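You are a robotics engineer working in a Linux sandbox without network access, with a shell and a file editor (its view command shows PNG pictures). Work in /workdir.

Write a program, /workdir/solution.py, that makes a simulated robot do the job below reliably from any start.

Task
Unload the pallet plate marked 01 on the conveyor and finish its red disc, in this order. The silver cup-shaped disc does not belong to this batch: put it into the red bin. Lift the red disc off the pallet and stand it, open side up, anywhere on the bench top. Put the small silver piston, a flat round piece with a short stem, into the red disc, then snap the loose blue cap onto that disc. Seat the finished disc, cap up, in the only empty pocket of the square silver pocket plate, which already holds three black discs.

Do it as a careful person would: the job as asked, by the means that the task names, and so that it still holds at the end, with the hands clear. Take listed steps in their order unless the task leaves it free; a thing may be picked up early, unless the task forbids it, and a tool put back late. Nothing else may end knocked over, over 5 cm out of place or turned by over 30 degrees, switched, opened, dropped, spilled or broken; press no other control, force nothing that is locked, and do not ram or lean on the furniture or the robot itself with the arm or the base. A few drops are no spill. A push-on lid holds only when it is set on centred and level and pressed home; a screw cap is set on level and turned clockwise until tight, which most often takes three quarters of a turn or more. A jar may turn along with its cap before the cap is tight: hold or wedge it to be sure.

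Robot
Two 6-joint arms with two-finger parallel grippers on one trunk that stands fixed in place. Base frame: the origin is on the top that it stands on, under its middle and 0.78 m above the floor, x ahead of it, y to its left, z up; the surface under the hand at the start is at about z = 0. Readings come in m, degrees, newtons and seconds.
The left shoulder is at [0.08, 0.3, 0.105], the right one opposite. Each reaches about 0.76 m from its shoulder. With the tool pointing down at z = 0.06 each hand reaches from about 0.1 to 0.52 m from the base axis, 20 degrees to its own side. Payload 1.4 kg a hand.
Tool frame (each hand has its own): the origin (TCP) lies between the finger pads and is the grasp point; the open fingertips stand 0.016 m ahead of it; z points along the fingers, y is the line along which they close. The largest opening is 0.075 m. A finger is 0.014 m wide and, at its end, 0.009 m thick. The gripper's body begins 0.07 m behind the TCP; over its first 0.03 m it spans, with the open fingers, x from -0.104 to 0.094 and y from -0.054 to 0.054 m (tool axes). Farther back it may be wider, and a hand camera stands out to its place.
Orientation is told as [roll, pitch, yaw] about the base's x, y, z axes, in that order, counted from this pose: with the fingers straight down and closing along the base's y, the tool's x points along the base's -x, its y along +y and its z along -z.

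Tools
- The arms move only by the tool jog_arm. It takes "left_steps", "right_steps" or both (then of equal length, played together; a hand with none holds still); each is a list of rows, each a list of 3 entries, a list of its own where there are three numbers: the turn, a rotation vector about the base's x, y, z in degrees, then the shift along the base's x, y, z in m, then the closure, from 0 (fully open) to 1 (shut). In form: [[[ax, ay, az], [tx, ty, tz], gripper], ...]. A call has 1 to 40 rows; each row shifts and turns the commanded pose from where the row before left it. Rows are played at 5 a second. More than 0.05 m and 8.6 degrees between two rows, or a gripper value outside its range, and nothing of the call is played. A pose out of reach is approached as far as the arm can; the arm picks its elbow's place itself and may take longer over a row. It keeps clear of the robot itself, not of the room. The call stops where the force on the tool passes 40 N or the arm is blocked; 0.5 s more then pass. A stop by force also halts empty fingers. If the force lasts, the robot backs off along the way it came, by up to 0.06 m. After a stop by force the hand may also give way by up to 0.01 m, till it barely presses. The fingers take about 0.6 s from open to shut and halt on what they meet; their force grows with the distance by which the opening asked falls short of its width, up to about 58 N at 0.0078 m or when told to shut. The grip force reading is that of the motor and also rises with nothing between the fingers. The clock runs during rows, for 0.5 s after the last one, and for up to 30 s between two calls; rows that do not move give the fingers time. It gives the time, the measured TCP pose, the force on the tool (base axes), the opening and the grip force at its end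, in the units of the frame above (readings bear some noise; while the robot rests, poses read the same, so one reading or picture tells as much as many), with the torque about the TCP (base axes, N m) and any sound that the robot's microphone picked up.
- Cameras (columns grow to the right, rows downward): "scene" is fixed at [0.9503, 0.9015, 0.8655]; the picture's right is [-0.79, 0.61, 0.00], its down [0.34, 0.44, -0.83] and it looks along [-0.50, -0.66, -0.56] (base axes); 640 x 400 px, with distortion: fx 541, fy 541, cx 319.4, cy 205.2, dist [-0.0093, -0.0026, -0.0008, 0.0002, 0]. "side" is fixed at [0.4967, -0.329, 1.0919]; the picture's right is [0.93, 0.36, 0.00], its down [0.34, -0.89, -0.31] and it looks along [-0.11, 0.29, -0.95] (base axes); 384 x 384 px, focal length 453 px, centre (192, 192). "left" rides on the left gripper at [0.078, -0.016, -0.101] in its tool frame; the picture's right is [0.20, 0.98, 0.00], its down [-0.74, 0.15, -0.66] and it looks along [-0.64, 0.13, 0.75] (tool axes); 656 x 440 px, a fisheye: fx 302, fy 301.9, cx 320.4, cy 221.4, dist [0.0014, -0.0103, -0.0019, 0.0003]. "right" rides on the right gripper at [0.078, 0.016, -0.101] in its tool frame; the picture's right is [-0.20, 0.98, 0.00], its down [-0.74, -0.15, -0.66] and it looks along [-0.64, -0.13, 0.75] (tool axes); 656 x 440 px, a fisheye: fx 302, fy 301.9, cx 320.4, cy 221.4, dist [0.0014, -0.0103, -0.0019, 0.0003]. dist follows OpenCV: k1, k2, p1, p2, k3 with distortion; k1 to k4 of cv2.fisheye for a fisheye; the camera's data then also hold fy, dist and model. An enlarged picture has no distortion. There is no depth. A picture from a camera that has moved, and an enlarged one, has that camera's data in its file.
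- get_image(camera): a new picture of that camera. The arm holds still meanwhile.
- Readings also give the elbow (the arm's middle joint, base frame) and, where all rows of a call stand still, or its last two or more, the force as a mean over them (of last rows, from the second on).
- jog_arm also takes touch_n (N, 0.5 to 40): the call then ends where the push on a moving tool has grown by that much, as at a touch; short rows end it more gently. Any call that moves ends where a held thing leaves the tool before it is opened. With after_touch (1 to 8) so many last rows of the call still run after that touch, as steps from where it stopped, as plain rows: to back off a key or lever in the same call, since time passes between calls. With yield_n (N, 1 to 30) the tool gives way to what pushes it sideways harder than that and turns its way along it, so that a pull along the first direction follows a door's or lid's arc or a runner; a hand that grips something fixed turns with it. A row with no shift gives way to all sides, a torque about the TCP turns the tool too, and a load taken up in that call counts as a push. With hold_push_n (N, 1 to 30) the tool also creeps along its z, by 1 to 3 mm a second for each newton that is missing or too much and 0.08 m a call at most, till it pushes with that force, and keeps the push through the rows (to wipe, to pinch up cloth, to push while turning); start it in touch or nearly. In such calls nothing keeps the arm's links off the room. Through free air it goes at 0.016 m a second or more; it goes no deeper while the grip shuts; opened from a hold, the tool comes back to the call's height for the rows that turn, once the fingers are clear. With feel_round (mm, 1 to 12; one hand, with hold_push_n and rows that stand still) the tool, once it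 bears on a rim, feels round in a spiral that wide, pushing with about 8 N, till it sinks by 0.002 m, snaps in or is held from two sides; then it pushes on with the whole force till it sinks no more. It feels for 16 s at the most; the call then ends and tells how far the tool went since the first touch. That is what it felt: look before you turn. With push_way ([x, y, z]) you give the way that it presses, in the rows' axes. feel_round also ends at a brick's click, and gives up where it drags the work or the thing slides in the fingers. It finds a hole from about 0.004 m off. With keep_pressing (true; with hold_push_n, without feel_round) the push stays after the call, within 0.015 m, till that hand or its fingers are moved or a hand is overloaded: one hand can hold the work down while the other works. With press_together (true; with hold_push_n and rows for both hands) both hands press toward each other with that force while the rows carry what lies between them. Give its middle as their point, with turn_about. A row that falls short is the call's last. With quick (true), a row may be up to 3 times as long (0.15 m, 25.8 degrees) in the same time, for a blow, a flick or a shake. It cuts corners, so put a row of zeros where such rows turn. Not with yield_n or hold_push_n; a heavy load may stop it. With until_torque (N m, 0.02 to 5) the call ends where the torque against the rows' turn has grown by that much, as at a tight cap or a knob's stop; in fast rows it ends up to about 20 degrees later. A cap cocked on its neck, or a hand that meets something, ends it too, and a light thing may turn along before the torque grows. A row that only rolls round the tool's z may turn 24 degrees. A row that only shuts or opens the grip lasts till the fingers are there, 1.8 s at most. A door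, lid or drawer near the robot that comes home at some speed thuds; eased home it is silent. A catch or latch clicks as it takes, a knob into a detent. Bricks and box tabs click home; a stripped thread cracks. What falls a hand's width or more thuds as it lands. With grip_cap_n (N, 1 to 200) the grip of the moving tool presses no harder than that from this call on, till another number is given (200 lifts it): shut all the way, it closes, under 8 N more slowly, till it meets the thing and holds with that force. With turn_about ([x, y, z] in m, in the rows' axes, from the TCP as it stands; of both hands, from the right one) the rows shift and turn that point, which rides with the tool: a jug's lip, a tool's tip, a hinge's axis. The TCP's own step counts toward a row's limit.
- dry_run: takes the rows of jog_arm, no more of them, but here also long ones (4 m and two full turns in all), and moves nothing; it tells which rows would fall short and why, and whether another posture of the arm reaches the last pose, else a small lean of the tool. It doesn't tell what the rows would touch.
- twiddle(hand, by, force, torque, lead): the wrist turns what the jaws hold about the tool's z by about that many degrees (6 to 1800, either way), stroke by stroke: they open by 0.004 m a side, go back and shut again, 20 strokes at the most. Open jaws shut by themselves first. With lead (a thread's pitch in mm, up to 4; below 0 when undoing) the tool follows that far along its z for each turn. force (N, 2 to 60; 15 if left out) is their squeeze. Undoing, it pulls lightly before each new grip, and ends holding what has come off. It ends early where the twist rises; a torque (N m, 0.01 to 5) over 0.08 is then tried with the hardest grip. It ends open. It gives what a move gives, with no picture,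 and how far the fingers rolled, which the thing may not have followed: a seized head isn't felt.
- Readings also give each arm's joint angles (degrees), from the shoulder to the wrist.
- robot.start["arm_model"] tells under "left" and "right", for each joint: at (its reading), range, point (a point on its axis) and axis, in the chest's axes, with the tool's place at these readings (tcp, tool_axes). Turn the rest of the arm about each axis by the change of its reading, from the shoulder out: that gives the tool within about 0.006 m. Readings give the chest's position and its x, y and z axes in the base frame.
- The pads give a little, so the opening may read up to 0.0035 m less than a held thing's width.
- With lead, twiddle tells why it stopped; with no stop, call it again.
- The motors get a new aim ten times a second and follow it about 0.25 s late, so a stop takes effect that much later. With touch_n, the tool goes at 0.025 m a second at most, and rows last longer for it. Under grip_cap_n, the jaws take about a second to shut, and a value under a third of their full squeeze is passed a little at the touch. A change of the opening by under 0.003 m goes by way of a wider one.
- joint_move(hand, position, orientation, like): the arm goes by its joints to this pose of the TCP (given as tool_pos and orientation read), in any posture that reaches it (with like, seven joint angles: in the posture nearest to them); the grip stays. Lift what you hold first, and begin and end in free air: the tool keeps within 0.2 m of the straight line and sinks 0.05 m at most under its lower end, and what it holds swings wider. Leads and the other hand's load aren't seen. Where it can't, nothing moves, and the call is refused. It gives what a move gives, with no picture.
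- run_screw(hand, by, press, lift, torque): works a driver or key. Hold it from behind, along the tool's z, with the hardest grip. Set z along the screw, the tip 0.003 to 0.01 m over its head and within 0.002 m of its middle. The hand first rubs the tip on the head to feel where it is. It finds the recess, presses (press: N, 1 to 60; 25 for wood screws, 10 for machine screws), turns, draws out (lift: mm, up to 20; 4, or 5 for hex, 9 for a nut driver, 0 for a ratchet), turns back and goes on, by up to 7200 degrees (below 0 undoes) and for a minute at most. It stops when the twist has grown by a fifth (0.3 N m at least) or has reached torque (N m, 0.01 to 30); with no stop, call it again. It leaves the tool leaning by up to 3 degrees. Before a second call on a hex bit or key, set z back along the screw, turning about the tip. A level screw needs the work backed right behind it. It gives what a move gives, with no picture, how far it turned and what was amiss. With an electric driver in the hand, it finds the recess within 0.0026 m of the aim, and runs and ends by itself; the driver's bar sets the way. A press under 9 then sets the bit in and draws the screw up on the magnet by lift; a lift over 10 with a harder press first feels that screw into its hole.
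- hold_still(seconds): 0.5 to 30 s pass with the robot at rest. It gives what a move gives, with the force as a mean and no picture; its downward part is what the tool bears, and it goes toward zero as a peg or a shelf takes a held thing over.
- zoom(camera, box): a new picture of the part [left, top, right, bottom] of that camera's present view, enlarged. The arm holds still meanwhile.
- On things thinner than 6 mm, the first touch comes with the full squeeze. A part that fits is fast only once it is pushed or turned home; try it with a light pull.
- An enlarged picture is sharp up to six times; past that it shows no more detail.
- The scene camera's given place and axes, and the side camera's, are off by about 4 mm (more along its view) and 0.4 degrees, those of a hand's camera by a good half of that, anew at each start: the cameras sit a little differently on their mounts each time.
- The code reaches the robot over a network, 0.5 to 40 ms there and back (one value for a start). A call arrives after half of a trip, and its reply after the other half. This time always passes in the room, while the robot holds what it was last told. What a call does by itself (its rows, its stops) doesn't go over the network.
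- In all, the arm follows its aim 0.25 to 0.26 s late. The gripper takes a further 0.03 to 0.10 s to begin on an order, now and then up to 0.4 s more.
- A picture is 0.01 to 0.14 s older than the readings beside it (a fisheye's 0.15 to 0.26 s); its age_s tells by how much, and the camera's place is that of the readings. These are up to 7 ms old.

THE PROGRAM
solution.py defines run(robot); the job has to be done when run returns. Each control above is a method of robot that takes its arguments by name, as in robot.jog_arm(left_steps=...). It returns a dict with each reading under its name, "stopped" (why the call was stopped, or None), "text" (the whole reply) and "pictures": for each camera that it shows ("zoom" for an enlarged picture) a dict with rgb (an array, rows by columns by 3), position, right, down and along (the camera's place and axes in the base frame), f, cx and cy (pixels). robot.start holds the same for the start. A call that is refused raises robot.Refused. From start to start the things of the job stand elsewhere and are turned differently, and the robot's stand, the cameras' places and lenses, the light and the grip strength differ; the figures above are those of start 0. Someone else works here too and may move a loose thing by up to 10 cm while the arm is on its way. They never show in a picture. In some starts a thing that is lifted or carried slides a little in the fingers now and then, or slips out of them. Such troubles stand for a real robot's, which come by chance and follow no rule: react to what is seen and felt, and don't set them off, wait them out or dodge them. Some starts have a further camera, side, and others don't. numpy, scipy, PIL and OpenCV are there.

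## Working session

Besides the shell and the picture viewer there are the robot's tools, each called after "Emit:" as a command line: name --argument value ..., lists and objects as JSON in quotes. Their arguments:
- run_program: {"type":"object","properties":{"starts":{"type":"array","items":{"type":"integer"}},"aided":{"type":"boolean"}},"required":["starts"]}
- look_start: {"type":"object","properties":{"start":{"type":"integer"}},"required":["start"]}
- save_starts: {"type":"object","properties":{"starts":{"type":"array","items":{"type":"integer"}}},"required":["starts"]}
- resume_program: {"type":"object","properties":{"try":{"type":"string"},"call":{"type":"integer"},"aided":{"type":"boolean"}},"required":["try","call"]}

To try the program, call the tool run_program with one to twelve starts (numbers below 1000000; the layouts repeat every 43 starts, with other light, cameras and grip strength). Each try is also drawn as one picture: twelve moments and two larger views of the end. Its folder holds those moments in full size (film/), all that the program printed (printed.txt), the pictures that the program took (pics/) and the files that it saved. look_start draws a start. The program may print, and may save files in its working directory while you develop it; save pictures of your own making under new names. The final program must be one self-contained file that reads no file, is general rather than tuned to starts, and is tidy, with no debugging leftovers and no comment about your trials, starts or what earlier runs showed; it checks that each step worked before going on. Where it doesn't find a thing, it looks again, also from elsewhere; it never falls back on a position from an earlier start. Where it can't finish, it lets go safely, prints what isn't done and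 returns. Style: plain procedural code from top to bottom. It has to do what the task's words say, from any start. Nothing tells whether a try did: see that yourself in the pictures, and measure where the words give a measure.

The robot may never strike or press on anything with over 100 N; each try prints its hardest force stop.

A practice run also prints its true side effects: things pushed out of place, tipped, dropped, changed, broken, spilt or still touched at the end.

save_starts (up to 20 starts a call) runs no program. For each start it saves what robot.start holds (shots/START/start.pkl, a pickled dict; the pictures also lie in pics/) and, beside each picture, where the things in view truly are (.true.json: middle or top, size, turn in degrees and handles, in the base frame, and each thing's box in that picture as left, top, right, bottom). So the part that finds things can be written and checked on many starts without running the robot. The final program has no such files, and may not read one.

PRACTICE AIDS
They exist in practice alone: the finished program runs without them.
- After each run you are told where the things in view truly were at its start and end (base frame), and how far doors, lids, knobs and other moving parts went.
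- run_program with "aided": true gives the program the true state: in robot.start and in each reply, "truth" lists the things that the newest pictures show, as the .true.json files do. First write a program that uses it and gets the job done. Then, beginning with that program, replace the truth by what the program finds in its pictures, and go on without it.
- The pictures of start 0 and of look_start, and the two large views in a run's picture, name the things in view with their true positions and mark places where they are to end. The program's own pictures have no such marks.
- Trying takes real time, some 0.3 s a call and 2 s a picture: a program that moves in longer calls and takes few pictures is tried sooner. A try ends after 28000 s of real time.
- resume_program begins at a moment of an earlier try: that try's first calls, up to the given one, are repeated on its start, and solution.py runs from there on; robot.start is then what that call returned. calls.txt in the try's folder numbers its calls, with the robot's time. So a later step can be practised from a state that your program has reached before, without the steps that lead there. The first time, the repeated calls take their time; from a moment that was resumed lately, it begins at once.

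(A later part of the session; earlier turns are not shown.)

```bash
cd /workdir; cat dev/see.py; cat dev/xlib.py
```

```text
from scipy.optimize import least_squares
MM=1e-3
UP=np.array([0.,0.,1.])
ANY,RED,BLUE,DARK,LIGHT=(0,0,0),(0,-1,0),(0,.7,-.7),(1,0,0),(-1,0,0)
RED_DISC=dict(size=20,arcs=[(19,1,-80,80,1,RED),(19,24,100,260,1,RED),(16,24,-70,70,-1,DARK)],sides=[(19.95,3,23,RED)])
CAP=dict(size=20,arcs=[(19.95,4.2,-80,80,0,BLUE),(19,7,100,260,1,BLUE)],sides=[])
PISTON=dict(size=14,arcs=[(13.75,3.1,-90,90,1,DARK),(14.45,3.8,-70,70,0,LIGHT),(13.45,5.1,110,250,1,ANY)],sides=[(3.7,8,15,ANY)])
def unit(v): return v/np.maximum(np.linalg.norm(v,axis=-1,keepdims=True),1e-12)
def pixels(view,X): return proj(view,(np.asarray(X)-view['eye'])@view['axes'])
def outline(shape,c,axis,eye):
    t=eye-c; u=t-axis*(t@axis); d=np.linalg.norm(u); u=u/d; v=np.cross(axis,u); P=[];T=[];K=[]
    for r,z,a0,a1,pad,kind in shape['arcs']:
        a=np.radians(np.linspace(a0,a1,max(4,int((a1-a0)*r/80))))[:,None]
        p=c+MM*(axis*z+r*(np.cos(a)*u+np.sin(a)*v)); t=np.cos(a)*v-np.sin(a)*u
        P.append(p+pad*MM*unit(np.cross(t,eye-p))); T.append(t); K+=[kind]*len(a)
    for r,z0,z1,kind in shape['sides']:
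        z=np.arange(z0,z1,1.5)[:,None]
        for s in(1,-1):
            a=s*np.arccos(min(1,r*MM/d))
            P.append(c+MM*(axis*z+r*(np.cos(a)*u+np.sin(a)*v))); T.append(np.tile(s*axis,(len(z),1))); K+=[kind]*len(z)
    return np.vstack(P),np.vstack(T),np.array(K,float)
def edge_pixels(view,P,T):
    u=pixels(view,P); d=unit(pixels(view,P+1e-4*T)-u)
    return u,np.c_[-d[:,1],d[:,0]]
def channels(rgb,blur):
    L=np.log(cv2.GaussianBlur(rgb.astype(np.float32),(0,0),blur)+12)
    return np.dstack([L.mean(2),L[...,0]-L[...,1],L[...,2]-L[...,1]])
def response(g,K):
    """g (N,M,3): step across each edge; K (N,3): the step expected, or zeros for any"""
    return np.where(K.any(1)[:,None],np.einsum('nmc,nc->nm',g,K),np.linalg.norm(g,axis=2))
def visible(view,u):
    H,W=view['rgb'].shape[:2]; i=np.clip(np.round(u).astype(int),0,[W-1,H-1])
    return (u[...,0]>2)&(u[...,0]<W-3)&(u[...,1]>2)&(u[...,1]<H-3)&(view['free'][i[...,1],i[...,0]]>0)
def locate(view,shape,guess,reach=15,depth=.08,axis=UP,tilt=0.0):
    eye=view['eye']; c=np.array(guess,float); mid=c+axis*MM*shape['arcs'][0][1]
    side=unit(np.cross(mid-eye,view['axes'][:,1])); vert=unit(np.cross(mid-eye,side))
    J=np.c_[pixels(view,mid+MM*side)-pixels(view,mid),pixels(view,mid+MM*vert)-pixels(view,mid)]
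    scale=np.sqrt(abs(np.linalg.det(J))); k=min(1,1.6/scale)
    F=channels(cv2.resize(view['rgb'],None,fx=k,fy=k,interpolation=cv2.INTER_AREA),.9)
    gx=cv2.Sobel(F,-1,1,0)/4; gy=cv2.Sobel(F,-1,0,1)/4
    m=int(reach*scale*k); S=np.stack(np.meshgrid(np.arange(-m,m+1),np.arange(-m,m+1)),-1).reshape(-1,2); S=S[np.hypot(*S.T)<=m]
    best=(-9,)
    for f in np.arange(-round(depth/.03),round(depth/.03)+1)*.03+1:
        cf=c+(mid-eye)*(f-1); P,T,K=outline(shape,cf,axis,eye); u,n=edge_pixels(view,P[::2],T[::2]); K=K[::2]
        U=u[:,None]+S[None]/k; ok=visible(view,U); U=(U+.5)*k-.5; a=samp(gx,U); b=samp(gy,U); n=n[:,None,:,None]
        across=response(a*n[:,:,0]+b*n[:,:,1],K); along=np.linalg.norm(a*n[:,:,1]-b*n[:,:,0],axis=2)
        sc=((across/(np.abs(across)+.05)-.6*along/(along+.05))*ok).sum(0)/len(u); j=sc.argmax()
        if sc[j]>best[0]: best=(sc[j],cf+f*MM*np.c_[side,vert]@np.linalg.solve(J,S[j]/k))
    F=channels(view['rgb'],max(.6,.12*scale)); e1=unit(np.cross(axis,[0,1,0])); e2=np.cross(axis,e1)
    x=np.r_[best[1]/MM,0,0]; lean=lambda x: unit(axis+np.radians(x[3])*e1+np.radians(x[4])*e2)
    step=max(.25,.05*scale); w=max(2,int(round(.2*scale/step)))
    for span in (1.5,1.0,.7,.5):
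        P,T,K=outline(shape,x[:3]*MM,lean(x),eye); u,n=edge_pixels(view,P,T); m=int(max(span*scale,1.5)/step)+w
        s=np.arange(-m,m+1)*step; t=np.c_[n[:,1],-n[:,0]][:,None]
        prof=sum(samp(F,u[:,None]+s[None,:,None]*n[:,None]+o*scale*t) for o in(-.3,0,.3))/3
        g=response(prof[:,2*w:]-prof[:,:-2*w],K); j=g.argmax(1); seen=visible(view,u)
        good=seen&(j>0)&(j<g.shape[1]-1)&(g.max(1)>.03)
        if good.sum()<12: return None
        e=u+s[w:-w][j][:,None]*n; wt=np.sqrt(g.max(1).clip(0)/(g.max(1).clip(0)+.05))
        def miss(x):
            d=((pixels(view,outline(shape,x[:3]*MM,lean(x),eye)[0])-e)*n).sum(1)/scale
            return np.r_[(d*wt)[good],x[3:]*.3/max(tilt,.01)/np.sqrt(1+(x[3:]/max(tilt,.01))**2*0)]
        sol=least_squares(miss,x,loss='soft_l1' if span>1.2 else 'cauchy',f_scale=span/3,x_scale=[1,1,1,max(tilt,.01),max(tilt,.01)],max_nfev=15); x=sol.x
    d=np.abs(sol.fun[:-2]/wt[good]); inl=d<max(.3,.6/scale)
    return dict(pos=x[:3]*MM,axis=lean(x),fit=inl.sum()/max(seen.sum(),.6*len(u)),score=best[0],rms=np.sqrt(np.mean(d[inl]**2)) if inl.any() else 9,u=pixels(view,outline(shape,x[:3]*MM,lean(x),eye)[0]),good=good)
def finger_mask(view,p,R,w):
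    free=np.full(view['rgb'].shape[:2],255,np.uint8)
    cuts=[(18,-8,9,5),(-12,-32,9,11),(-60,-80,10,30)]
    for s in(1,-1):
        for a,b in zip(cuts,cuts[1:]):
            X=np.array([[x,s*(w/MM/2+y),z] for z,x0,x1,t in(a,b) for x in(x0,x1) for y in(-1,t)])*MM
            cv2.fillConvexPoly(free,cv2.convexHull(np.clip(pixels(view,p+X@R.T),-3000,3000).astype(np.int32)),0)
    return free
def cover(view,c,axis,r,z0,z1):
    e1=unit(np.cross(axis,[0,1,0])); e2=np.cross(axis,e1); a=np.linspace(0,6.283,24)[:,None]
    X=np.vstack([c+MM*(axis*z+r*(np.cos(a)*e1+np.sin(a)*e2)) for z in(z0,z1)])
    free=view['free'].copy(); cv2.fillConvexPoly(free,cv2.convexHull(np.clip(pixels(view,X),-3000,3000).astype(np.int32)),0)
    return dict(view,free=free)
class Log:
    def __init__(s,robot): s.r=robot; s.L=[('start',{},robot.start)]; s.Refused=robot.Refused; s.start=robot.start; s.last=dict(robot.start)
    def __getattr__(s,n):
        def f(**k):
            r=getattr(s.r,n)(**k); s.L.append((n,k,r)); s.last.update(r); return r
        return f
    def save(s):
        pickle.dump(s.L,open('log.pkl','wb'))
def pose(rb,h): return np.array(rb.last[h+'_tool_pos']),R_of(rb.last[h+'_orientation'])
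def rel(rb,h,dp,dv,g,step=0.03,rest=0,**k):
    n=int(max(1,np.ceil(np.linalg.norm(dp)/step),np.ceil(np.degrees(np.linalg.norm(dv))/6)))
    rows=[[list(np.degrees(dv)/n),list(np.array(dp)/n),g]]*n+[[[0,0,0],[0,0,0],g]]*rest
    return rb.jog_arm(**{h+'_steps':rows},**k)
def mv(rb,h,p,R,g,**k):
    p0,Q=pose(rb,h)
    return rel(rb,h,np.array(p)-p0,Rot.from_matrix(R@Q.T).as_rotvec(),g,**k)
def err(rb,h,p,R):
    p0,Q=pose(rb,h); return np.round((p0-p)*1000,1),np.round(np.degrees(Rot.from_matrix(Q@R.T).as_rotvec()),1)
def radial(h,p,tilt,dy=0,roll=0):
    return R_of([roll,-tilt,dy+np.degrees(np.arctan2(p[1]-(0.3 if h=='left' else -0.3),p[0]-0.06))])
OFF={'left':np.array([0.33,-0.19,0,0.73,-1.38,-0.56,-1.15]),'right':np.array([-0.25,1.83,0,-1.7,3.03,2.81,-0.85])}
def tpose(rb,h):
    q=np.array(rb.last[h+'_joint angles']); p1,R1=fk(rb.start,h,q); p2,R2=fk(rb.start,h,q+OFF[h]); p,R=pose(rb,h)
    return p+p2-p1,R2@R1.T@R
def tmv(rb,h,p,R,g,n=2,**k):
    for i in range(n):
        p0,Q=tpose(rb,h); dp=np.array(p)-p0; dv=Rot.from_matrix(R@Q.T).as_rotvec()
        if i and np.linalg.norm(dp)<.001: break
        r=rel(rb,h,dp,dv,g,**k)
    return r
def zoom_at(rb,cam,X,rad):
    pic=rb.start['pictures'][cam]; c,R=cam_of(pic); Xc=(np.array(X)-c)@R; u=proj(pic,Xc); w=rad*pic['f']/Xc[2]
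    H,W=pic['rgb'].shape[:2]; a=W/H; b=np.array([u[0]-w*a,u[1]-w,u[0]+w*a,u[1]+w])
    b=np.clip(b,0,[W,H,W,H])
    return rb.zoom(camera=cam,box=[int(v) for v in b])
def say(*a): print(*a,file=open('out.txt','a'))
def brief(rb,h,r,tag):
    p,R=tpose(rb,h)
    say(len(rb.L)-1,tag,np.round(p*1e3,1),np.round(ori_of(R),1),'w',r[h+'_gripper_width'],r[h+'_finger_force'],'F',r[h+'_force'],r['stopped'],[l for l in r['text'].split('\n') if not l.startswith(('left_','right_','chest','time_s','left joints','right joints'))])
def tru(rb,r,*names):
    say('   ',[(t['name'],t['centre'],t['tilt']) for t in r['truth'] if t['name'] in names and abs(t['centre'][2]-.019)>.0005 or t['name']=='pocket plate' and 'plate' in names])
def run(robot):
    rb=Log(robot)
    try: go(rb)
    finally: rb.save()
G=np.array([0,0,.009]); Z=np.array([0,0,1.]); O=np.zeros(3)
def gmv(rb,h,p,R,g,**k): return tmv(rb,h,np.array(p)-R@G,R,g,**k)
def W(w): return 1-w/.075
def hz(rb,h,box=(220,60,440,280)): return rb.zoom(camera=h,box=list(box))
def grip(rb,h,g,**k): return rel(rb,h,O,O,g,rest=4,**k)
def resume(rb,s):
    st=pickle.load(open(f'/workdir/shots/{s}/start.pkl','rb')); rb.start=st
    rb.hold_still(seconds=.5)
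def mkview(rb,h,pic):
    c,Rc=cam_of(pic); p,R=pose(rb,h); p2,R2=tpose(rb,h); Q=R2@R.T
    v=dict(pic,eye=p2+Q@(c-p),axes=Q@Rc); v['free']=finger_mask(v,p2,R2,rb.last[h+'_gripper_width']); return v
def look(rb,h,box=(265,110,385,230)):
    r=rb.zoom(camera=h,box=list(box)); v=mkview(rb,h,r['pictures']['zoom']); v['truth']=r.get('truth'); return v
def draw(v,*fs):
    im=v['rgb'][:,:,::-1].copy(); im[v['free']==0]//=2
    for f in fs:
        if f:
            for u,g in zip(f['u'],f['good']): cv2.circle(im,tuple(np.round(u).astype(int)),2,(0,255,0) if g else (0,0,255),-1)
    return im
def show(f): return 'None' if not f else f"{np.round(f['pos']*1e3,1)} ax{np.round(np.degrees(f['axis'][:2]),1)} fit{f['fit']:.2f} sc{f['score']:.2f} rms{f['rms']:.2f}"
def pair(rb,h,shape,held,disc,r,z1):
    v=look(rb,h,(255,85,395,225)); p,R=tpose(rb,h)
    f=locate(v,shape,p+R@held,reach=4,depth=.03,tilt=3); f2=locate(cover(v,f['pos'],Z,r,0,z1),RED_DISC,disc,reach=8,depth=.03,tilt=3)
    return f,f2,(f['pos']-p)@R
def fine(rb,h,goal,g,tol=.0004):
    for i in range(6):
        d=goal-pose(rb,h)[0]
        if np.linalg.norm(d*[1,1,.3])<tol: break
        rel(rb,h,d*(1 if i==0 else .6),O,g,step=.004)
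def extra(r): return (r['stopped'] or '')[:110],[l for l in r['text'].split('\n') if not l.startswith(('left_','right_','chest','time_s','left joints','right joints','stopped'))]
def frameof(rb,h):
    d=pose(rb,h)[1][:,2]*[1,1,0]; d/=np.linalg.norm(d); l=np.cross(Z,d); return np.c_[d,l,Z]
```

```bash
cd /workdir; cat dev/lay.py; python dev/lay.py | head -60; cat dev/mont.py dev/cat.py; cat dev/x8.py dev/x9.py
```

```text
import json,glob,pickle,os
for s in range(43):
    if not os.path.exists(f'shots/{s}'): continue
    T={}
    for f in glob.glob(f'shots/{s}/pics/*.true.json'):
        for t in json.load(open(f))['things']:
            p=t.get('centre',t.get('top'))
            T[(t['name'],tuple(p))]=t
    st=pickle.load(open(f'shots/{s}/start.pkl','rb'))
    print('==',s,list(st['pictures']),st['pictures']['scene']['position'],st['left_tool_pos'],st['right_tool_pos'])
    out=[]
    for (n,p),t in sorted(T.items()):
        if any(k in n for k in ['button','dial','switch','bench']): continue
        out.append(f"{n.replace('silver plate ','')[:8]}{list(p)}"+(f"y{t['yaw']:.0f}" if t.get('yaw') else '')+(f"h{t['size'][2]}" if n=='disc' else ''))
    print('  ',' '.join(out).replace(', ',','))
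== 0 ['scene', 'right', 'left', 'side'] [0.9503 0.9015 0.8655] [0.3997, 0.2969, 0.118] [0.3989, -0.2979, 0.131]
   cap[0.25,-0.242,0.004] disc[0.347,-0.115,0.019]h0.022 disc[0.413,-0.115,0.019]h0.021 disc[0.564,-0.015,0.161]h0.025 disc[0.564,0.111,0.161]h0.025 emergenc[0.49,0.399,0.081] parts sc[0.588,-0.35,0.009] piston[0.416,0.05,0.008]y5 pocket p[0.38,-0.082,0.008] rejects [0.306,-0.375,0.025]y162 second p[0.347,-0.049,0.008]
== 1 ['scene', 'right', 'left', 'side'] [0.9153 0.4758 0.8069] [0.3979, 0.2977, 0.1359] [0.3985, -0.2978, 0.1311]
   cap[0.433,-0.07,0.004] cap[0.596,0.123,0.031] disc[0.564,-0.015,0.161]h0.025 disc[0.564,0.111,0.161]h0.025 emergenc[0.49,0.399,0.081] parts sc[0.588,-0.35,0.009] piston[0.404,0.262,0.008]y-87 rejects [0.479,-0.17,0.025]y171 second p[0.53,0.123,0.008]
== 2 ['scene', 'right', 'left', 'side'] [-0.0378  0.5451  0.7791] [0.3985, 0.2975, 0.1318] [0.3986, -0.2972, 0.1312]
   cap[0.25,-0.249,0.004] disc[0.347,-0.122,0.019]h0.022 disc[0.413,-0.122,0.019]h0.021 disc[0.564,-0.065,0.161]h0.025 disc[0.564,0.061,0.161]h0.025 emergenc[0.49,0.349,0.081] piston[0.278,0.037,0.008]y115 pocket p[0.38,-0.089,0.008] rejects [0.384,-0.297,0.025]y-100 second p[0.347,-0.056,0.008]
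== 3 ['scene', 'right', 'left', 'side'] [ 1.4266 -0.1445  0.9006] [0.398, 0.297, 0.1315] [0.3995, -0.298, 0.1305]
   cap[0.447,-0.22,0.004] disc[0.544,-0.093,0.019]h0.022 disc[0.564,-0.165,0.161]h0.025 disc[0.564,-0.039,0.161]h0.025 disc tra[0.265,0.4,0.008] emergenc[0.49,0.249,0.081] pallet g[0.471,0.5,0.135] piston[0.414,0.201,0.008]y81 rejects [0.567,-0.34,0.025] second p[0.544,-0.027,0.008]
== 4 ['scene', 'right', 'left', 'side'] [-0.668   0.7181  1.3259] [0.3997, 0.2972, 0.1159] [0.3988, -0.2971, 0.1309]
   cap[0.25,-0.107,0.004] cap[0.413,0.086,0.031] disc[0.413,0.086,0.019]h0.022 disc[0.564,-0.015,0.161]h0.025 disc[0.564,0.111,0.161]h0.025 emergenc[0.49,0.399,0.081] parts sc[0.588,-0.35,0.009] piston[0.257,0.314,0.008]y-152 pocket p[0.38,0.053,0.008] rejects [0.422,-0.331,0.025]y-94 second p[0.347,0.086,0.008]
== 5 ['scene', 'right', 'left', 'side'] [ 0.8855 -0.423   0.7298] [0.3983, 0.2974, 0.1336] [0.3984, -0.2982, 0.1311]
   cap[0.36,0.073,0.031] disc[0.36,0.073,0.019]h0.022 disc[0.564,-0.065,0.161]h0.025 disc[0.564,0.061,0.161]h0.025 disc tra[0.265,0.5,0.008] emergenc[0.49,0.349,0.081] parts sc[0.588,-0.4,0.009] piston[0.206,0.074,0.008]y1 rejects [0.383,-0.287,0.025]y-49 second p[0.294,0.073,0.008]
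== 6 ['scene', 'right', 'left', 'side'] [ 1.0452 -0.0049  0.6393] [0.3997, 0.2971, 0.1151] [0.3995, -0.2975, 0.1307]
   cap[0.413,0.166,0.031] disc[0.413,0.1,0.019]h0.021 disc[0.413,0.166,0.019]h0.022 disc[0.564,-0.115,0.161]h0.025 disc[0.564,0.011,0.161]h0.025 emergenc[0.49,0.299,0.081] piston[0.244,0.232,0.008]y3 pocket p[0.38,0.133,0.008] rejects [0.428,-0.161,0.025]y-63 second p[0.347,0.166,0.008]
== 7 ['scene', 'right', 'left', 'side'] [ 0.682  -0.6521  0.7044] [0.3987, 0.2977, 0.1292] [0.3974, -0.2977, 0.1313]
   cap[0.426,-0.12,0.004] cap[0.589,0.073,0.031] disc[0.564,-0.065,0.161]h0.025 disc[0.564,0.061,0.161]h0.025 disc tra[0.265,0.5,0.008] emergenc[0.49,0.349,0.081] parts sc[0.588,-0.4,0.009] piston[0.396,0.22,0.008]y-156 rejects [0.546,-0.24,0.025] second p[0.523,0.073,0.008]
== 8 ['scene', 'right', 'left', 'side'] [-0.4241 -0.7653  1.4331] [0.3987, 0.297, 0.1238] [0.3976, -0.298, 0.1315]
   cap[0.25,-0.171,0.004] disc[0.413,-0.044,0.019]h0.021 disc[0.564,-0.065,0.161]h0.025 disc[0.564,0.061,0.161]h0.025 disc tra[0.265,0.5,0.008] emergenc[0.49,0.349,0.081] parts sc[0.588,-0.4,0.009] piston[0.42,0.16,0.008]y-77 rejects [0.412,-0.277,0.025]y-70 second p[0.347,0.022,0.008]
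== 9 ['scene', 'right', 'left', 'side'] [0.9004 0.3266 0.829 ] [0.3979, 0.2975, 0.1319] [0.3989, -0.297, 0.1311]
   cap[0.352,0.173,0.031] disc[0.286,0.107,0.019]h0.022 disc[0.352,0.107,0.019]h0.021 disc[0.352,0.173,0.019]h0.022 disc[0.564,0.035,0.161]h0.025 disc[0.564,0.161,0.161]h0.025 emergenc[0.49,0.449,0.081] parts sc[0.588,-0.3,0.009] piston[0.256,0.392,0.008]y-75 pocket p[0.319,0.14,0.008] rejects [0.216,-0.159,0.025]y-134 second p[0.286,0.173,0.008]
== 10 ['scene', 'right', 'left', 'side'] [ 0.6795 -0.9644  0.8976] [0.3984, 0.2973, 0.132] [0.3993, -0.2973, 0.131]
   cap[0.413,0.158,0.031] disc[0.347,0.092,0.019]h0.022 disc[0.413,0.092,0.019]h0.021 disc[0.413,0.158,0.019]h0.022 disc[0.564,-0.015,0.161]h0.025 disc[0.564,0.111,0.161]h0.025 emergenc[0.49,0.399,0.081] parts sc[0.588,-0.35,0.009] piston[0.339,0.34,0.008]y-172 pocket p[0.38,0.125,0.008] rejects [0.302,-0.265,0.025]y123 second p[0.347,0.158,0.008]
== 11 ['scene', 'right', 'left', 'side'] [ 0.7636 -0.7042  0.7082] [0.3973, 0.2976, 0.1324] [0.3995, -0.2973, 0.1307]
   cap[0.305,-0.17,0.004] disc[0.564,-0.115,0.161]h0.025 disc[0.564,0.011,0.161]h0.025 disc tra[0.265,0.45,0.008] emergenc[0.49,0.299,0.081] pallet g[0.471,0.55,0.135] parts sc[0.588,-0.45,0.009] piston[0.331,0.123,0.008]y127 rejects [0.424,-0.369,0.025]y-91 second p[0.402,0.023,0.008]
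== 12 ['scene', 'right', 'left', 'side'] [0.7236 0.2606 0.8608] [0.3988, 0.2972, 0.132] [0.3992, -0.2975, 0.131]
   cap[0.363,0.096,0.031] disc[0.514,-0.215,0.161]h0.025 disc[0.514,-0.089,0.161]h0.025 disc tra[0.215,0.35,0.008] emergenc[0.44,0.199,0.081] pallet g[0.421,0.45,0.135] pallet p[0.545,-0.152,0.13] piston[0.185,0.092,0.008]y66 rejects [0.401,-0.179,0.025]y-56 second p[0.297,0.096,0.008]
== 13 ['scene', 'right', 'left', 'side'] [ 0.8862 -0.1238  0.9261] [0.399, 0.2969, 0.1307] [0.3994, -0.2973, 0.131]
   cap[0.389,-0.12,0.004] cap[0.552,0.073,0.031] disc[0.564,-0.065,0.161]h0.025 disc[0.564,0.061,0.161]h0.025 disc tra[0.265,0.5,0.008] emergenc[0.49,0.349,0.081] parts sc[0.588,-0.4,0.009] piston[0.302,0.264,0.008]y-64 rejects [0.509,-0.24,0.025] second p[0.486,0.073,0.008]
== 14 ['scene', 'right', 'left', 'side'] [0.8672 0.3339 0.8482] [0.3992, 0.2973, 0.1328] [0.3978, -0.2979, 0.1315]
   cap[0.2,-0.202,0.004] disc[0.363,-0.075,0.019]h0.021 disc[0.514,-0.015,0.161]h0.025 disc[0.514,0.111,0.161]h0.025 emergenc[0.44,0.399,0.081] parts sc[0.538,-0.35,0.009] piston[0.213,0.172,0.008]y-23 rejects [0.26,-0.333,0.025]y-112 second p[0.297,-0.009,0.008]
== 15 ['scene', 'right', 'left', 'side'] [ 0.1826 -0.5321  0.906 ] [0.3968, 0.2975, 0.1336] [0.3993, -0.2976, 0.1309]
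   cap[0.313,-0.12,0.004] cap[0.476,0.073,0.031] disc[0.476,0.073,0.019]h0.022 disc[0.564,-0.065,0.161]h0.025 disc[0.564,0.061,0.161]h0.025 emergenc[0.49,0.349,0.081] parts sc[0.588,-0.4,0.009] piston[0.41,0.185,0.008]y-68 rejects [0.395,-0.278,0.025]y65 second p[0.41,0.073,0.008]
== 16 ['scene', 'right', 'left', 'side'] [ 0.4499 -0.6537  0.793 ] [0.399, 0.2975, 0.1219] [0.3988, -0.2982, 0.1309]
   cap[0.413,0.171,0.031] disc[0.347,0.105,0.019]h0.022 disc[0.413,0.105,0.019]h0.021 disc[0.413,0.171,0.019]h0.022 disc[0.564,-0.065,0.161]h0.025 disc[0.564,0.061,0.161]h0.025 emergenc[0.49,0.349,0.081] piston[0.33,0.368,0.008]y-139 pocket p[0.38,0.138,0.008] rejects [0.371,-0.28,0.025]y89 second p[0.347,0.171,0.008]
== 17 ['scene', 'right', 'left', 'side'] [ 0.8696 -0.7032  1.1667] [0.3997, 0.2973, 0.1192] [0.3988, -0.2975, 0.131]
   cap[0.25,-0.202,0.004] disc[0.564,-0.265,0.161]h0.025 disc[0.564,-0.139,0.161]h0.025 disc tra[0.265,0.3,0.008] emergenc[0.49,0.149,0.081] pallet g[0.471,0.4,0.135] pallet p[0.595,-0.202,0.13] piston[0.162,0.093,0.008]y163 rejects [0.224,-0.336,0.025]y110 second p[0.347,-0.009,0.008]
== 18 ['scene', 'right', 'left', 'side'] [ 0.8236 -0.5485  0.6527] [0.3968, 0.2973, 0.1329] [0.3981, -0.2979, 0.1312]
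   cap[0.47,0.123,0.031] disc[0.47,0.123,0.019]h0.022 disc[0.514,-0.015,0.161]h0.025 disc[0.514,0.111,0.161]h0.025 emergenc[0.44,0.399,0.081] parts sc[0.538,-0.35,0.009] piston[0.391,0.197,0.008]y-110 pocket p[0.437,0.09,0.008] rejects [0.445,-0.127,0.025]y-82 second p[0.404,0.123,0.008]
== 19 ['scene', 'right', 'left', 'side'] [-0.3609 -0.7073  1.0072] [0.3984, 0.2976, 0.1352] [0.3994, -0.298, 0.1309]
   cap[0.25,-0.199,0.004] disc[0.347,-0.072,0.019]h0.022 disc[0.413,-0.072,0.019]h0.021 disc[0.564,-0.065,0.161]h0.025 disc[0.564,0.061,0.161]h0.025 emergenc[0.49,0.349,0.081] parts sc[0.588,-0.4,0.009] piston[0.223,0.121,0.008]y115 rejects [0.37,-0.338,0.025]y55 second p[0.347,-0.006,0.008]
== 20 ['scene', 'right', 'left', 'side'] [-0.0642  0.4794  0.8564] [0.3978, 0.297, 0.1322] [0.398, -0.2978, 0.1311]
   cap[0.279,0.073,0.031] disc[0.279,0.073,0.019]h0.022 disc[0.564,-0.065,0.161]h0.025 disc[0.564,0.061,0.161]h0.025 disc tra[0.265,0.5,0.008] emergenc[0.49,0.349,0.081] parts sc[0.588,-0.4,0.009] piston[0.116,0.122,0.008]y100 rejects [0.28,-0.295,0.025]y-26 second p[0.213,0.073,0.008]
== 21 ['scene', 'right', 'left', 'side'] [0.9395 0.0148 0.8358] [0.3988, 0.2969, 0.1314] [0.3982, -0.2975, 0.1308]
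   cap[0.25,-0.144,0.004] cap[0.413,0.049,0.031] disc[0.564,-0.165,0.161]h0.025 disc[0.564,-0.039,0.161]h0.025 disc tra[0.265,0.4,0.008] emergenc[0.49,0.249,0.081] pallet g[0.471,0.5,0.135] piston[0.175,0.226,0.008]y-51 rejects [0.418,-0.306,0.025]y29 second p[0.347,0.049,0.008]
== 22 ['scene', 'right', 'left', 'side'] [-0.1754 -0.7265  1.0585] [0.3993, 0.2969, 0.1264] [0.3978, -0.2975, 0.1308]
   cap[0.288,-0.12,0.004] cap[0.451,0.073,0.031] disc[0.451,0.073,0.019]h0.022 disc[0.564,-0.065,0.161]h0.025 disc[0.564,0.061,0.161]h0.025 emergenc[0.49,0.349,0.081] parts sc[0.588,-0.4,0.009] piston[0.204,0.166,0.008]y-62 rejects [0.365,-0.276,0.025]y64 second p[0.385,0.073,0.008]
== 23 ['scene', 'right', 'left', 'side'] [ 0.8409 -0.5582  0.8334] [0.3984, 0.2974, 0.136] [0.3994, -0.2975, 0.1307]
   cap[0.25,-0.167,0.004] disc[0.347,-0.04,0.019]h0.022 disc[0.413,-0.04,0.019]h0.021 disc[0.564,-0.015,0.161]h0.025 disc[0.564,0.111,0.161]h0.025 emergenc[0.49,0.399,0.081] parts sc[0.588,-0.35,0.009] piston[0.377,0.104,0.008]y-96 rejects [0.334,-0.395,0.025]y-111 second p[0.347,0.026,0.008]
== 24 ['scene', 'right', 'left', 'side'] [ 0.2183 -0.5356  0.9071] [0.3973, 0.2979, 0.1221] [0.3996, -0.2979, 0.1308]
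   cap[0.366,-0.12,0.004] cap[0.529,0.073,0.031] disc[0.564,-0.065,0.161]h0.025 disc[0.564,0.061,0.161]h0.025 disc tra[0.265,0.5,0.008] emergenc[0.49,0.349,0.081] parts sc[0.588,-0.4,0.009] piston[0.301,0.234,0.008]y-63 rejects [0.343,-0.265,0.025]y-52 second p[0.463,0.073,0.008]
== 25 ['scene', 'right', 'left', 'side'] [0.7836 0.4901 0.8468] [0.3983, 0.2972, 0.1316] [0.398, -0.2971, 0.1308]
   cap[0.25,-0.214,0.004] disc[0.347,-0.087,0.019]h0.022 disc[0.413,-0.087,0.019]h0.021 disc[0.564,-0.015,0.161]h0.025 disc[0.564,0.111,0.161]h0.025 parts sc[0.588,-0.35,0.009] piston[0.357,0.055,0.008]y-21 pocket p[0.38,-0.054,0.008] rejects [0.318,-0.359,0.025]y178 second p[0.347,-0.021,0.008]
== 26 ['scene', 'right', 'left', 'side'] [-0.0494  0.3955  0.8705] [0.3998, 0.2972, 0.1175] [0.3991, -0.2979, 0.1311]
   cap[0.25,-0.152,0.004] cap[0.413,0.041,0.031] disc[0.564,-0.065,0.161]h0.025 disc[0.564,0.061,0.161]h0.025 disc tra[0.265,0.5,0.008] emergenc[0.49,0.349,0.081] parts sc[0.588,-0.4,0.009] piston[0.278,0.121,0.008]y153 rejects [0.465,-0.227,0.025]y-169 second p[0.347,0.041,0.008]
== 27 ['scene', 'right', 'left', 'side'] [ 0.8322 -0.9016  0.8056] [0.397, 0.2983, 0.132] [0.159, -0.5393, 0.1309]
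   cap[0.192,-0.42,0.004] disc[0.564,-0.365,0.161]h0.025 disc[0.564,-0.239,0.161]h0.025 disc tra[0.265,0.2,0.008] emergenc[0.49,0.049,0.081] pallet g[0.471,0.3,0.135] piston[0.221,-0.058,0.008]y180 rejects [0.186,-0.616,0.025]y-124 second p[0.289,-0.227,0.008]
== 28 ['scene', 'right', 'left', 'side'] [-0.1135  0.4148  0.8778] [0.3977, 0.2974, 0.1314] [0.4, -0.2975, 0.1308]
   cap[0.25,-0.172,0.004] disc[0.347,-0.045,0.019]h0.022 disc[0.413,-0.045,0.019]h0.021 disc[0.564,-0.015,0.161]h0.025 disc[0.564,0.111,0.161]h0.025 emergenc[0.49,0.399,0.081] parts sc[0.588,-0.35,0.009] piston[0.318,0.094,0.008]y139 rejects [0.405,-0.27,0.025]y131 second p[0.347,0.021,0.008]
== 29 ['scene', 'right', 'left', 'side'] [0.7403 0.4001 0.9364] [0.3978, 0.2971, 0.1317] [0.3994, -0.2974, 0.1311]
   cap[0.417,-0.12,0.004] cap[0.58,0.073,0.031] disc[0.564,-0.065,0.161]h0.025 disc[0.564,0.061,0.161]h0.025 disc tra[0.265,0.5,0.008] emergenc[0.49,0.349,0.081] parts sc[0.588,-0.4,0.009] piston[0.426,0.139,0.008]y-43 rejects [0.419,-0.251,0.025]y105 second p[0.514,0.073,0.008]
import sys,pickle,numpy as np,cv2
cam=sys.argv[1]; out=sys.argv[2]; cols=int(sys.argv[3]); ss=[int(a) for a in sys.argv[4:]]
ims=[]
for s in ss:
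    st=pickle.load(open(f'shots/{s}/start.pkl','rb'))
    if cam not in st['pictures']: continue
    im=st['pictures'][cam]['rgb'][:,:,::-1].copy()
    cv2.putText(im,str(s),(5,20),0,0.7,(0,255,255),2)
    ims.append(im)
H=max(i.shape[0] for i in ims);W=max(i.shape[1] for i in ims)
ims=[cv2.copyMakeBorder(i,0,H-i.shape[0],0,W-i.shape[1],0) for i in ims]
while len(ims)%cols: ims.append(np.zeros_like(ims[0]))
cv2.imwrite(out,np.vstack([np.hstack(ims[i:i+cols]) for i in range(0,len(ims),cols)]))
import sys,cv2,numpy as np
out=sys.argv[1]; cols=int(sys.argv[2]); sc=float(sys.argv[3]); fs=sys.argv[4:]
ims=[]
for f in fs:
    im=cv2.imread(f)
    if sc!=1: im=cv2.resize(im,None,fx=sc,fy=sc,interpolation=cv2.INTER_AREA if sc<1 else cv2.INTER_CUBIC)
    cv2.putText(im,f.split('/')[-1][:-4],(3,14),0,0.45,(0,255,255),1)
    ims.append(im)
H=max(i.shape[0] for i in ims);W=max(i.shape[1] for i in ims)
ims=[cv2.copyMakeBorder(i,0,H-i.shape[0],0,W-i.shape[1],0) for i in ims]
while len(ims)%cols: ims.append(np.zeros_like(ims[0]))
cv2.imwrite(out,np.vstack([np.hstack(ims[i:i+cols]) for i in range(0,len(ims),cols)]))
def go(rb):
    resume(rb,28); h='left'; F=frameof(rb,h)
    held=np.array([3.9,0.3,21.6])*1e-3; disc=np.array([.243,-.004,.001]); rad=15.5
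    def see():
        v=look(rb,h,(255,85,395,225)); p,R=tpose(rb,h); c=p+R@held; tru(rb,v,'piston','cap','disc')
        return c,locate(cover(v,c,Z,rad,0,8),RED_DISC,disc,reach=12,depth=.03,tilt=3)['pos']
    def rep(tag,r=None):
        c2,d2=see(); say(len(rb.L)-1,tag,np.round((c2-d2)@F*1e3,1),'disc moved',np.round((d2-disc)@F*1e3,1),r and extra(r),r and r[h+'_force'])
    c,disc=see()
    fine(rb,h,pose(rb,h)[0]+disc+.027*Z-c,1); c,disc=see(); rep('spiral')
    r=rb.jog_arm(left_steps=[[[0,0,0],[0,0,0],1]]*10,hold_push_n=4,feel_round=2.5,push_way=[0,0,-1]); rep('   ',r)
    r=grip(rb,h,W(.011)); brief(rb,h,r,'open'); rep('open')
    rel(rb,h,.05*Z,O,W(.011),step=.005); tru(rb,hz(rb,h,(265,50,385,170)),'piston','disc')
    gmv(rb,h,[.25,.2,.12],radial(h,[.25,.2],25),0,n=1)
    h='right'; R=radial(h,disc,15); gmv(rb,h,disc+.07*Z,R,1); F=frameof(rb,h); rad=21
    v=look(rb,h,(255,85,395,225)); p,R=tpose(rb,h); f=locate(v,CAP,p+R@[.0046,0,.018],tilt=3); held=(f['pos']-p)@R; say(show(f),held)
    disc=locate(look(rb,h,(245,30,405,190)),RED_DISC,disc,reach=20,tilt=3)['pos']; p,R=tpose(rb,h)
    fine(rb,h,pose(rb,h)[0]+disc+.033*Z-(p+R@held),1); c,disc=see()
    fine(rb,h,pose(rb,h)[0]+disc+.027*Z-c,1); c,disc=see(); rep('cap hover')
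    r=rel(rb,h,-.012*Z,O,1,step=.001,touch_n=4); rep('touch',r)
    r=rb.jog_arm(right_steps=[[[0,0,0],[0,0,0],1]]*10,hold_push_n=5,feel_round=2.5,push_way=[0,0,-1]); rep('spiral',r)
    r=grip(rb,h,W(.05)); brief(rb,h,r,'open'); rep('open')
    rel(rb,h,.03*Z,O,W(.05),step=.005); v=look(rb,h,(255,60,395,200)); tru(rb,v,'piston','disc','cap')
    f=locate(v,CAP,disc+.023*Z,tilt=5); f2=locate(cover(v,f['pos'],Z,21,4,8),RED_DISC,disc,tilt=3); say(show(f),show(f2))
    grip(rb,h,1); R=radial(h,disc,0)
    gmv(rb,h,f2['pos']+.045*Z,R,1)
    r=rel(rb,h,-.02*Z,O,1,step=.001,touch_n=4); brief(rb,h,r,'touch top'); tru(rb,hz(rb,h),'piston','disc','cap')
    for n in (10,15,20,25,30):
        r=rb.jog_arm(right_steps=[[[0,0,0],[0,0,0],1]]*8,hold_push_n=n,push_way=[0,0,-1]); brief(rb,h,r,f'push {n}'); tru(rb,r,'cap')
    rel(rb,h,.03*Z,O,1,step=.005); v=look(rb,h,(255,60,395,200)); tru(rb,v,'piston','disc','cap')
def go(rb):
    rb.jog_arm(left_steps=[[[0,0,7.5],[-.033,.025,.015],0]]*6)
    mv(rb,'left',[.18,.45,.2],radial('left',[.18,.45],25),0)
    h='right'; p0,Q=pose(rb,h)
    for t,z in ((0,.02),(15,.02),(15,.1),(40,.02),(30,.2)):
        say('tilt',t,'z',z,'y from -.25 by .05')
        for x in (.08,.12,.16,.2,.24,.28,.32):
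            o=''
            for y in np.arange(-.25,.21,.05):
                p=np.array([x,y,z]); R=radial(h,p,t)
                r=rb.dry_run(right_steps=[[list(np.degrees(Rot.from_matrix(R@Q.T).as_rotvec())),list(p-p0),0]])['text']
                o+='B' if 'body' in r else 'J' if 'joint' in r and 'short' in r else '?' if 'short' in r else '.'
            say(x,o)
    say(r)Exception ignored on flushing sys.stdout:
BrokenPipeError: [Errno 32] Broken pipe
```

View /workdir/start0/pics/000_scene.png

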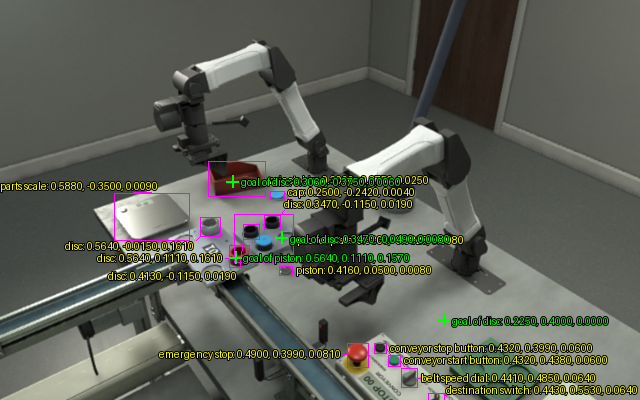

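```bash
cd /workdir; python dev/lay.py | tail -26; python dev/cat.py tmp/a.png 2 1 shots/3/pics/000_left.png shots/3/pics/000_right.png shots/3/pics/000_scene.png shots/3/pics/000_side.png; ls runs/004_start0/pics runs/005_start23/pics | head -60
```

```text
== 30 ['scene', 'right', 'left', 'side'] [ 0.9291 -0.5577  0.6578] [0.3988, 0.2972, 0.1238] [0.3981, -0.2975, 0.131]
   cap[0.25,-0.171,0.004] disc[0.413,-0.044,0.019]h0.021 disc[0.564,-0.065,0.161]h0.025 disc[0.564,0.061,0.161]h0.025 disc tra[0.265,0.5,0.008] emergenc[0.49,0.349,0.081] parts sc[0.588,-0.4,0.009] piston[0.355,0.267,0.008]y67 rejects [0.299,-0.34,0.025]y73 second p[0.347,0.022,0.008]
== 31 ['scene', 'right', 'left', 'side'] [0.1289 1.0316 1.4439] [0.3981, 0.2975, 0.1354] [0.3978, -0.2969, 0.1313]
   cap[0.413,0.205,0.031] disc[0.347,0.139,0.019]h0.022 disc[0.413,0.139,0.019]h0.021 disc[0.413,0.205,0.019]h0.022 disc[0.564,-0.065,0.161]h0.025 disc[0.564,0.061,0.161]h0.025 emergenc[0.49,0.349,0.081] piston[0.392,0.299,0.008]y-96 pocket p[0.38,0.172,0.008] rejects [0.359,-0.246,0.025]y118 second p[0.347,0.205,0.008]
== 32 ['scene', 'right', 'left', 'side'] [ 0.7195 -0.5361  0.803 ] [0.3992, 0.2977, 0.1257] [0.3979, -0.2978, 0.1313]
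   cap[0.42,-0.07,0.004] cap[0.583,0.123,0.031] disc[0.564,-0.015,0.161]h0.025 disc[0.564,0.111,0.161]h0.025 disc[0.583,0.123,0.019]h0.022 emergenc[0.49,0.399,0.081] parts sc[0.588,-0.35,0.009] piston[0.386,0.242,0.008]y-141 rejects [0.472,-0.187,0.025]y12 second p[0.517,0.123,0.008]
== 33 ['scene', 'right', 'left', 'side'] [0.4857 0.4929 0.9776] [0.3994, 0.2973, 0.119] [0.3987, -0.2979, 0.1311]
   cap[0.25,-0.289,0.004] cap[0.413,-0.096,0.031] disc[0.347,-0.162,0.019]h0.022 disc[0.413,-0.162,0.019]h0.021 disc[0.564,-0.065,0.161]h0.025 disc[0.564,0.061,0.161]h0.025 emergenc[0.49,0.349,0.081] piston[0.401,0.016,0.008]y140 pocket p[0.38,-0.129,0.008] rejects [0.243,-0.428,0.025]y-59 second p[0.347,-0.096,0.008]
== 34 ['scene', 'right', 'left', 'side'] [ 0.8489 -0.2312  0.9923] [0.4, 0.2972, 0.1097] [0.3983, -0.2979, 0.131]
   cap[0.25,-0.303,0.004] cap[0.413,-0.11,0.031] disc[0.347,-0.176,0.019]h0.022 disc[0.413,-0.176,0.019]h0.021 disc[0.564,-0.065,0.161]h0.025 disc[0.564,0.061,0.161]h0.025 emergenc[0.49,0.349,0.081] piston[0.309,0.063,0.008]y170 pocket p[0.38,-0.143,0.008] rejects [0.259,-0.41,0.025]y-169 second p[0.347,-0.11,0.008]
== 35 ['scene', 'right', 'left', 'side'] [ 0.9406 -0.4082  0.834 ] [0.3977, 0.2975, 0.1323] [0.3992, -0.2971, 0.131]
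   cap[0.25,-0.179,0.004] disc[0.413,-0.052,0.019]h0.021 disc[0.564,-0.165,0.161]h0.025 disc[0.564,-0.039,0.161]h0.025 disc tra[0.265,0.4,0.008] emergenc[0.49,0.249,0.081] pallet g[0.471,0.5,0.135] piston[0.173,0.2,0.008]y141 rejects [0.327,-0.424,0.025]y-29 second p[0.347,0.014,0.008]
== 36 ['scene', 'right', 'left', 'side'] [ 0.6341 -0.6363  0.7494] [0.3997, 0.2972, 0.1212] [0.3981, -0.2973, 0.1311]
   cap[0.427,-0.12,0.004] cap[0.59,0.073,0.031] disc[0.564,-0.065,0.161]h0.025 disc[0.564,0.061,0.161]h0.025 disc tra[0.265,0.5,0.008] emergenc[0.49,0.349,0.081] parts sc[0.588,-0.4,0.009] piston[0.458,0.097,0.008]y-166 rejects [0.547,-0.24,0.025] second p[0.524,0.073,0.008]
== 37 ['scene', 'right', 'left', 'side'] [ 1.0623 -0.2391  0.6939] [0.3976, 0.2969, 0.14] [0.3973, -0.2981, 0.1293]
   cap[0.25,-0.245,0.004] disc[0.347,-0.118,0.019]h0.022 disc[0.413,-0.118,0.019]h0.021 disc[0.564,-0.065,0.161]h0.025 disc[0.564,0.061,0.161]h0.025 emergenc[0.49,0.349,0.081] piston[0.226,0.004,0.008]y-123 pocket p[0.38,-0.085,0.008] rejects [0.405,-0.324,0.025]y-36 second p[0.347,-0.052,0.008]
== 38 ['scene', 'right', 'left', 'side'] [ 0.8647 -0.1653  0.8659] [0.3978, 0.2972, 0.132] [0.399, -0.2972, 0.1309]
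   cap[0.413,0.166,0.031] disc[0.413,0.1,0.019]h0.021 disc[0.413,0.166,0.019]h0.022 disc[0.564,-0.115,0.161]h0.025 disc[0.564,0.011,0.161]h0.025 emergenc[0.49,0.299,0.081] piston[0.238,0.316,0.008]y145 pocket p[0.38,0.133,0.008] rejects [0.456,-0.079,0.025]y122 second p[0.347,0.166,0.008]
== 39 ['scene', 'right', 'left', 'side'] [ 0.8634 -0.3529  0.752 ] [0.3967, 0.2975, 0.1319] [0.3997, -0.2977, 0.1312]
   cap[0.376,0.123,0.031] disc[0.376,0.057,0.019]h0.021 disc[0.376,0.123,0.019]h0.022 disc[0.564,-0.015,0.161]h0.025 disc[0.564,0.111,0.161]h0.025 emergenc[0.49,0.399,0.081] parts sc[0.588,-0.35,0.009] piston[0.131,0.204,0.008]y-79 pocket p[0.343,0.09,0.008] rejects [0.39,-0.117,0.025]y22 second p[0.31,0.123,0.008]
== 40 ['scene', 'right', 'left', 'side'] [0.0303 0.4136 0.9166] [0.3971, 0.2974, 0.1329] [0.3996, -0.2974, 0.131]
   cap[0.25,-0.167,0.004] disc[0.413,-0.04,0.019]h0.021 disc[0.564,-0.065,0.161]h0.025 disc[0.564,0.061,0.161]h0.025 disc tra[0.265,0.5,0.008] emergenc[0.49,0.349,0.081] parts sc[0.588,-0.4,0.009] piston[0.246,0.009,0.008]y116 rejects [0.399,-0.284,0.025]y-162 second p[0.347,0.026,0.008]
== 41 ['scene', 'right', 'left', 'side'] [1.0306 0.2913 0.8162] [0.3988, 0.2976, 0.1317] [0.3985, -0.2977, 0.131]
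   cap[0.399,-0.07,0.004] cap[0.562,0.123,0.031] disc[0.562,0.123,0.019]h0.022 disc[0.564,-0.015,0.161]h0.025 disc[0.564,0.111,0.161]h0.025 emergenc[0.49,0.399,0.081] parts sc[0.588,-0.35,0.009] piston[0.338,0.16,0.008]y-121 pocket p[0.529,0.09,0.008] rejects [0.404,-0.256,0.025]y-100 second p[0.496,0.123,0.008]
== 42 ['scene', 'right', 'left', 'side'] [ 0.8392 -0.1945  0.8446] [0.3989, 0.2977, 0.1315] [0.3984, -0.2975, 0.1309]
   cap[0.363,0.174,0.031] disc[0.297,0.108,0.019]h0.022 disc[0.363,0.108,0.019]h0.021 disc[0.363,0.174,0.019]h0.022 disc[0.514,-0.015,0.161]h0.025 disc[0.514,0.111,0.161]h0.025 emergenc[0.44,0.399,0.081] parts sc[0.538,-0.35,0.009] piston[0.225,0.159,0.008]y88 pocket p[0.33,0.141,0.008] rejects [0.194,-0.168,0.025]y20 second p[0.297,0.174,0.008]
runs/004_start0/pics:
000_left.json
000_left.png
000_right.json
000_right.png
000_scene.json
000_scene.png
000_side.json
000_side.png
001_zoom.json
001_zoom.png
002_zoom.json
002_zoom.png
003_zoom.json
003_zoom.png
005_left.json
005_left.png
006_zoom.json
006_zoom.png
010_left.json
010_left.png

runs/005_start23/pics:
000_left.json
000_left.png
000_right.json
000_right.png
000_scene.json
000_scene.png
000_side.json
000_side.png
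008_left.json
008_left.png
014_left.json
014_left.png
020_left.json
020_left.png
025_left.json
025_left.png
031_left.json
031_left.png
037_left.json
037_left.png
043_left.json
043_left.png
049_left.json
049_left.png
055_left.json
055_left.png
061_left.json
061_left.png
067_left.json
067_left.png
074_right.json
074_right.png
080_right.json
080_right.png
086_right.json
086_right.png
092_right.json
```

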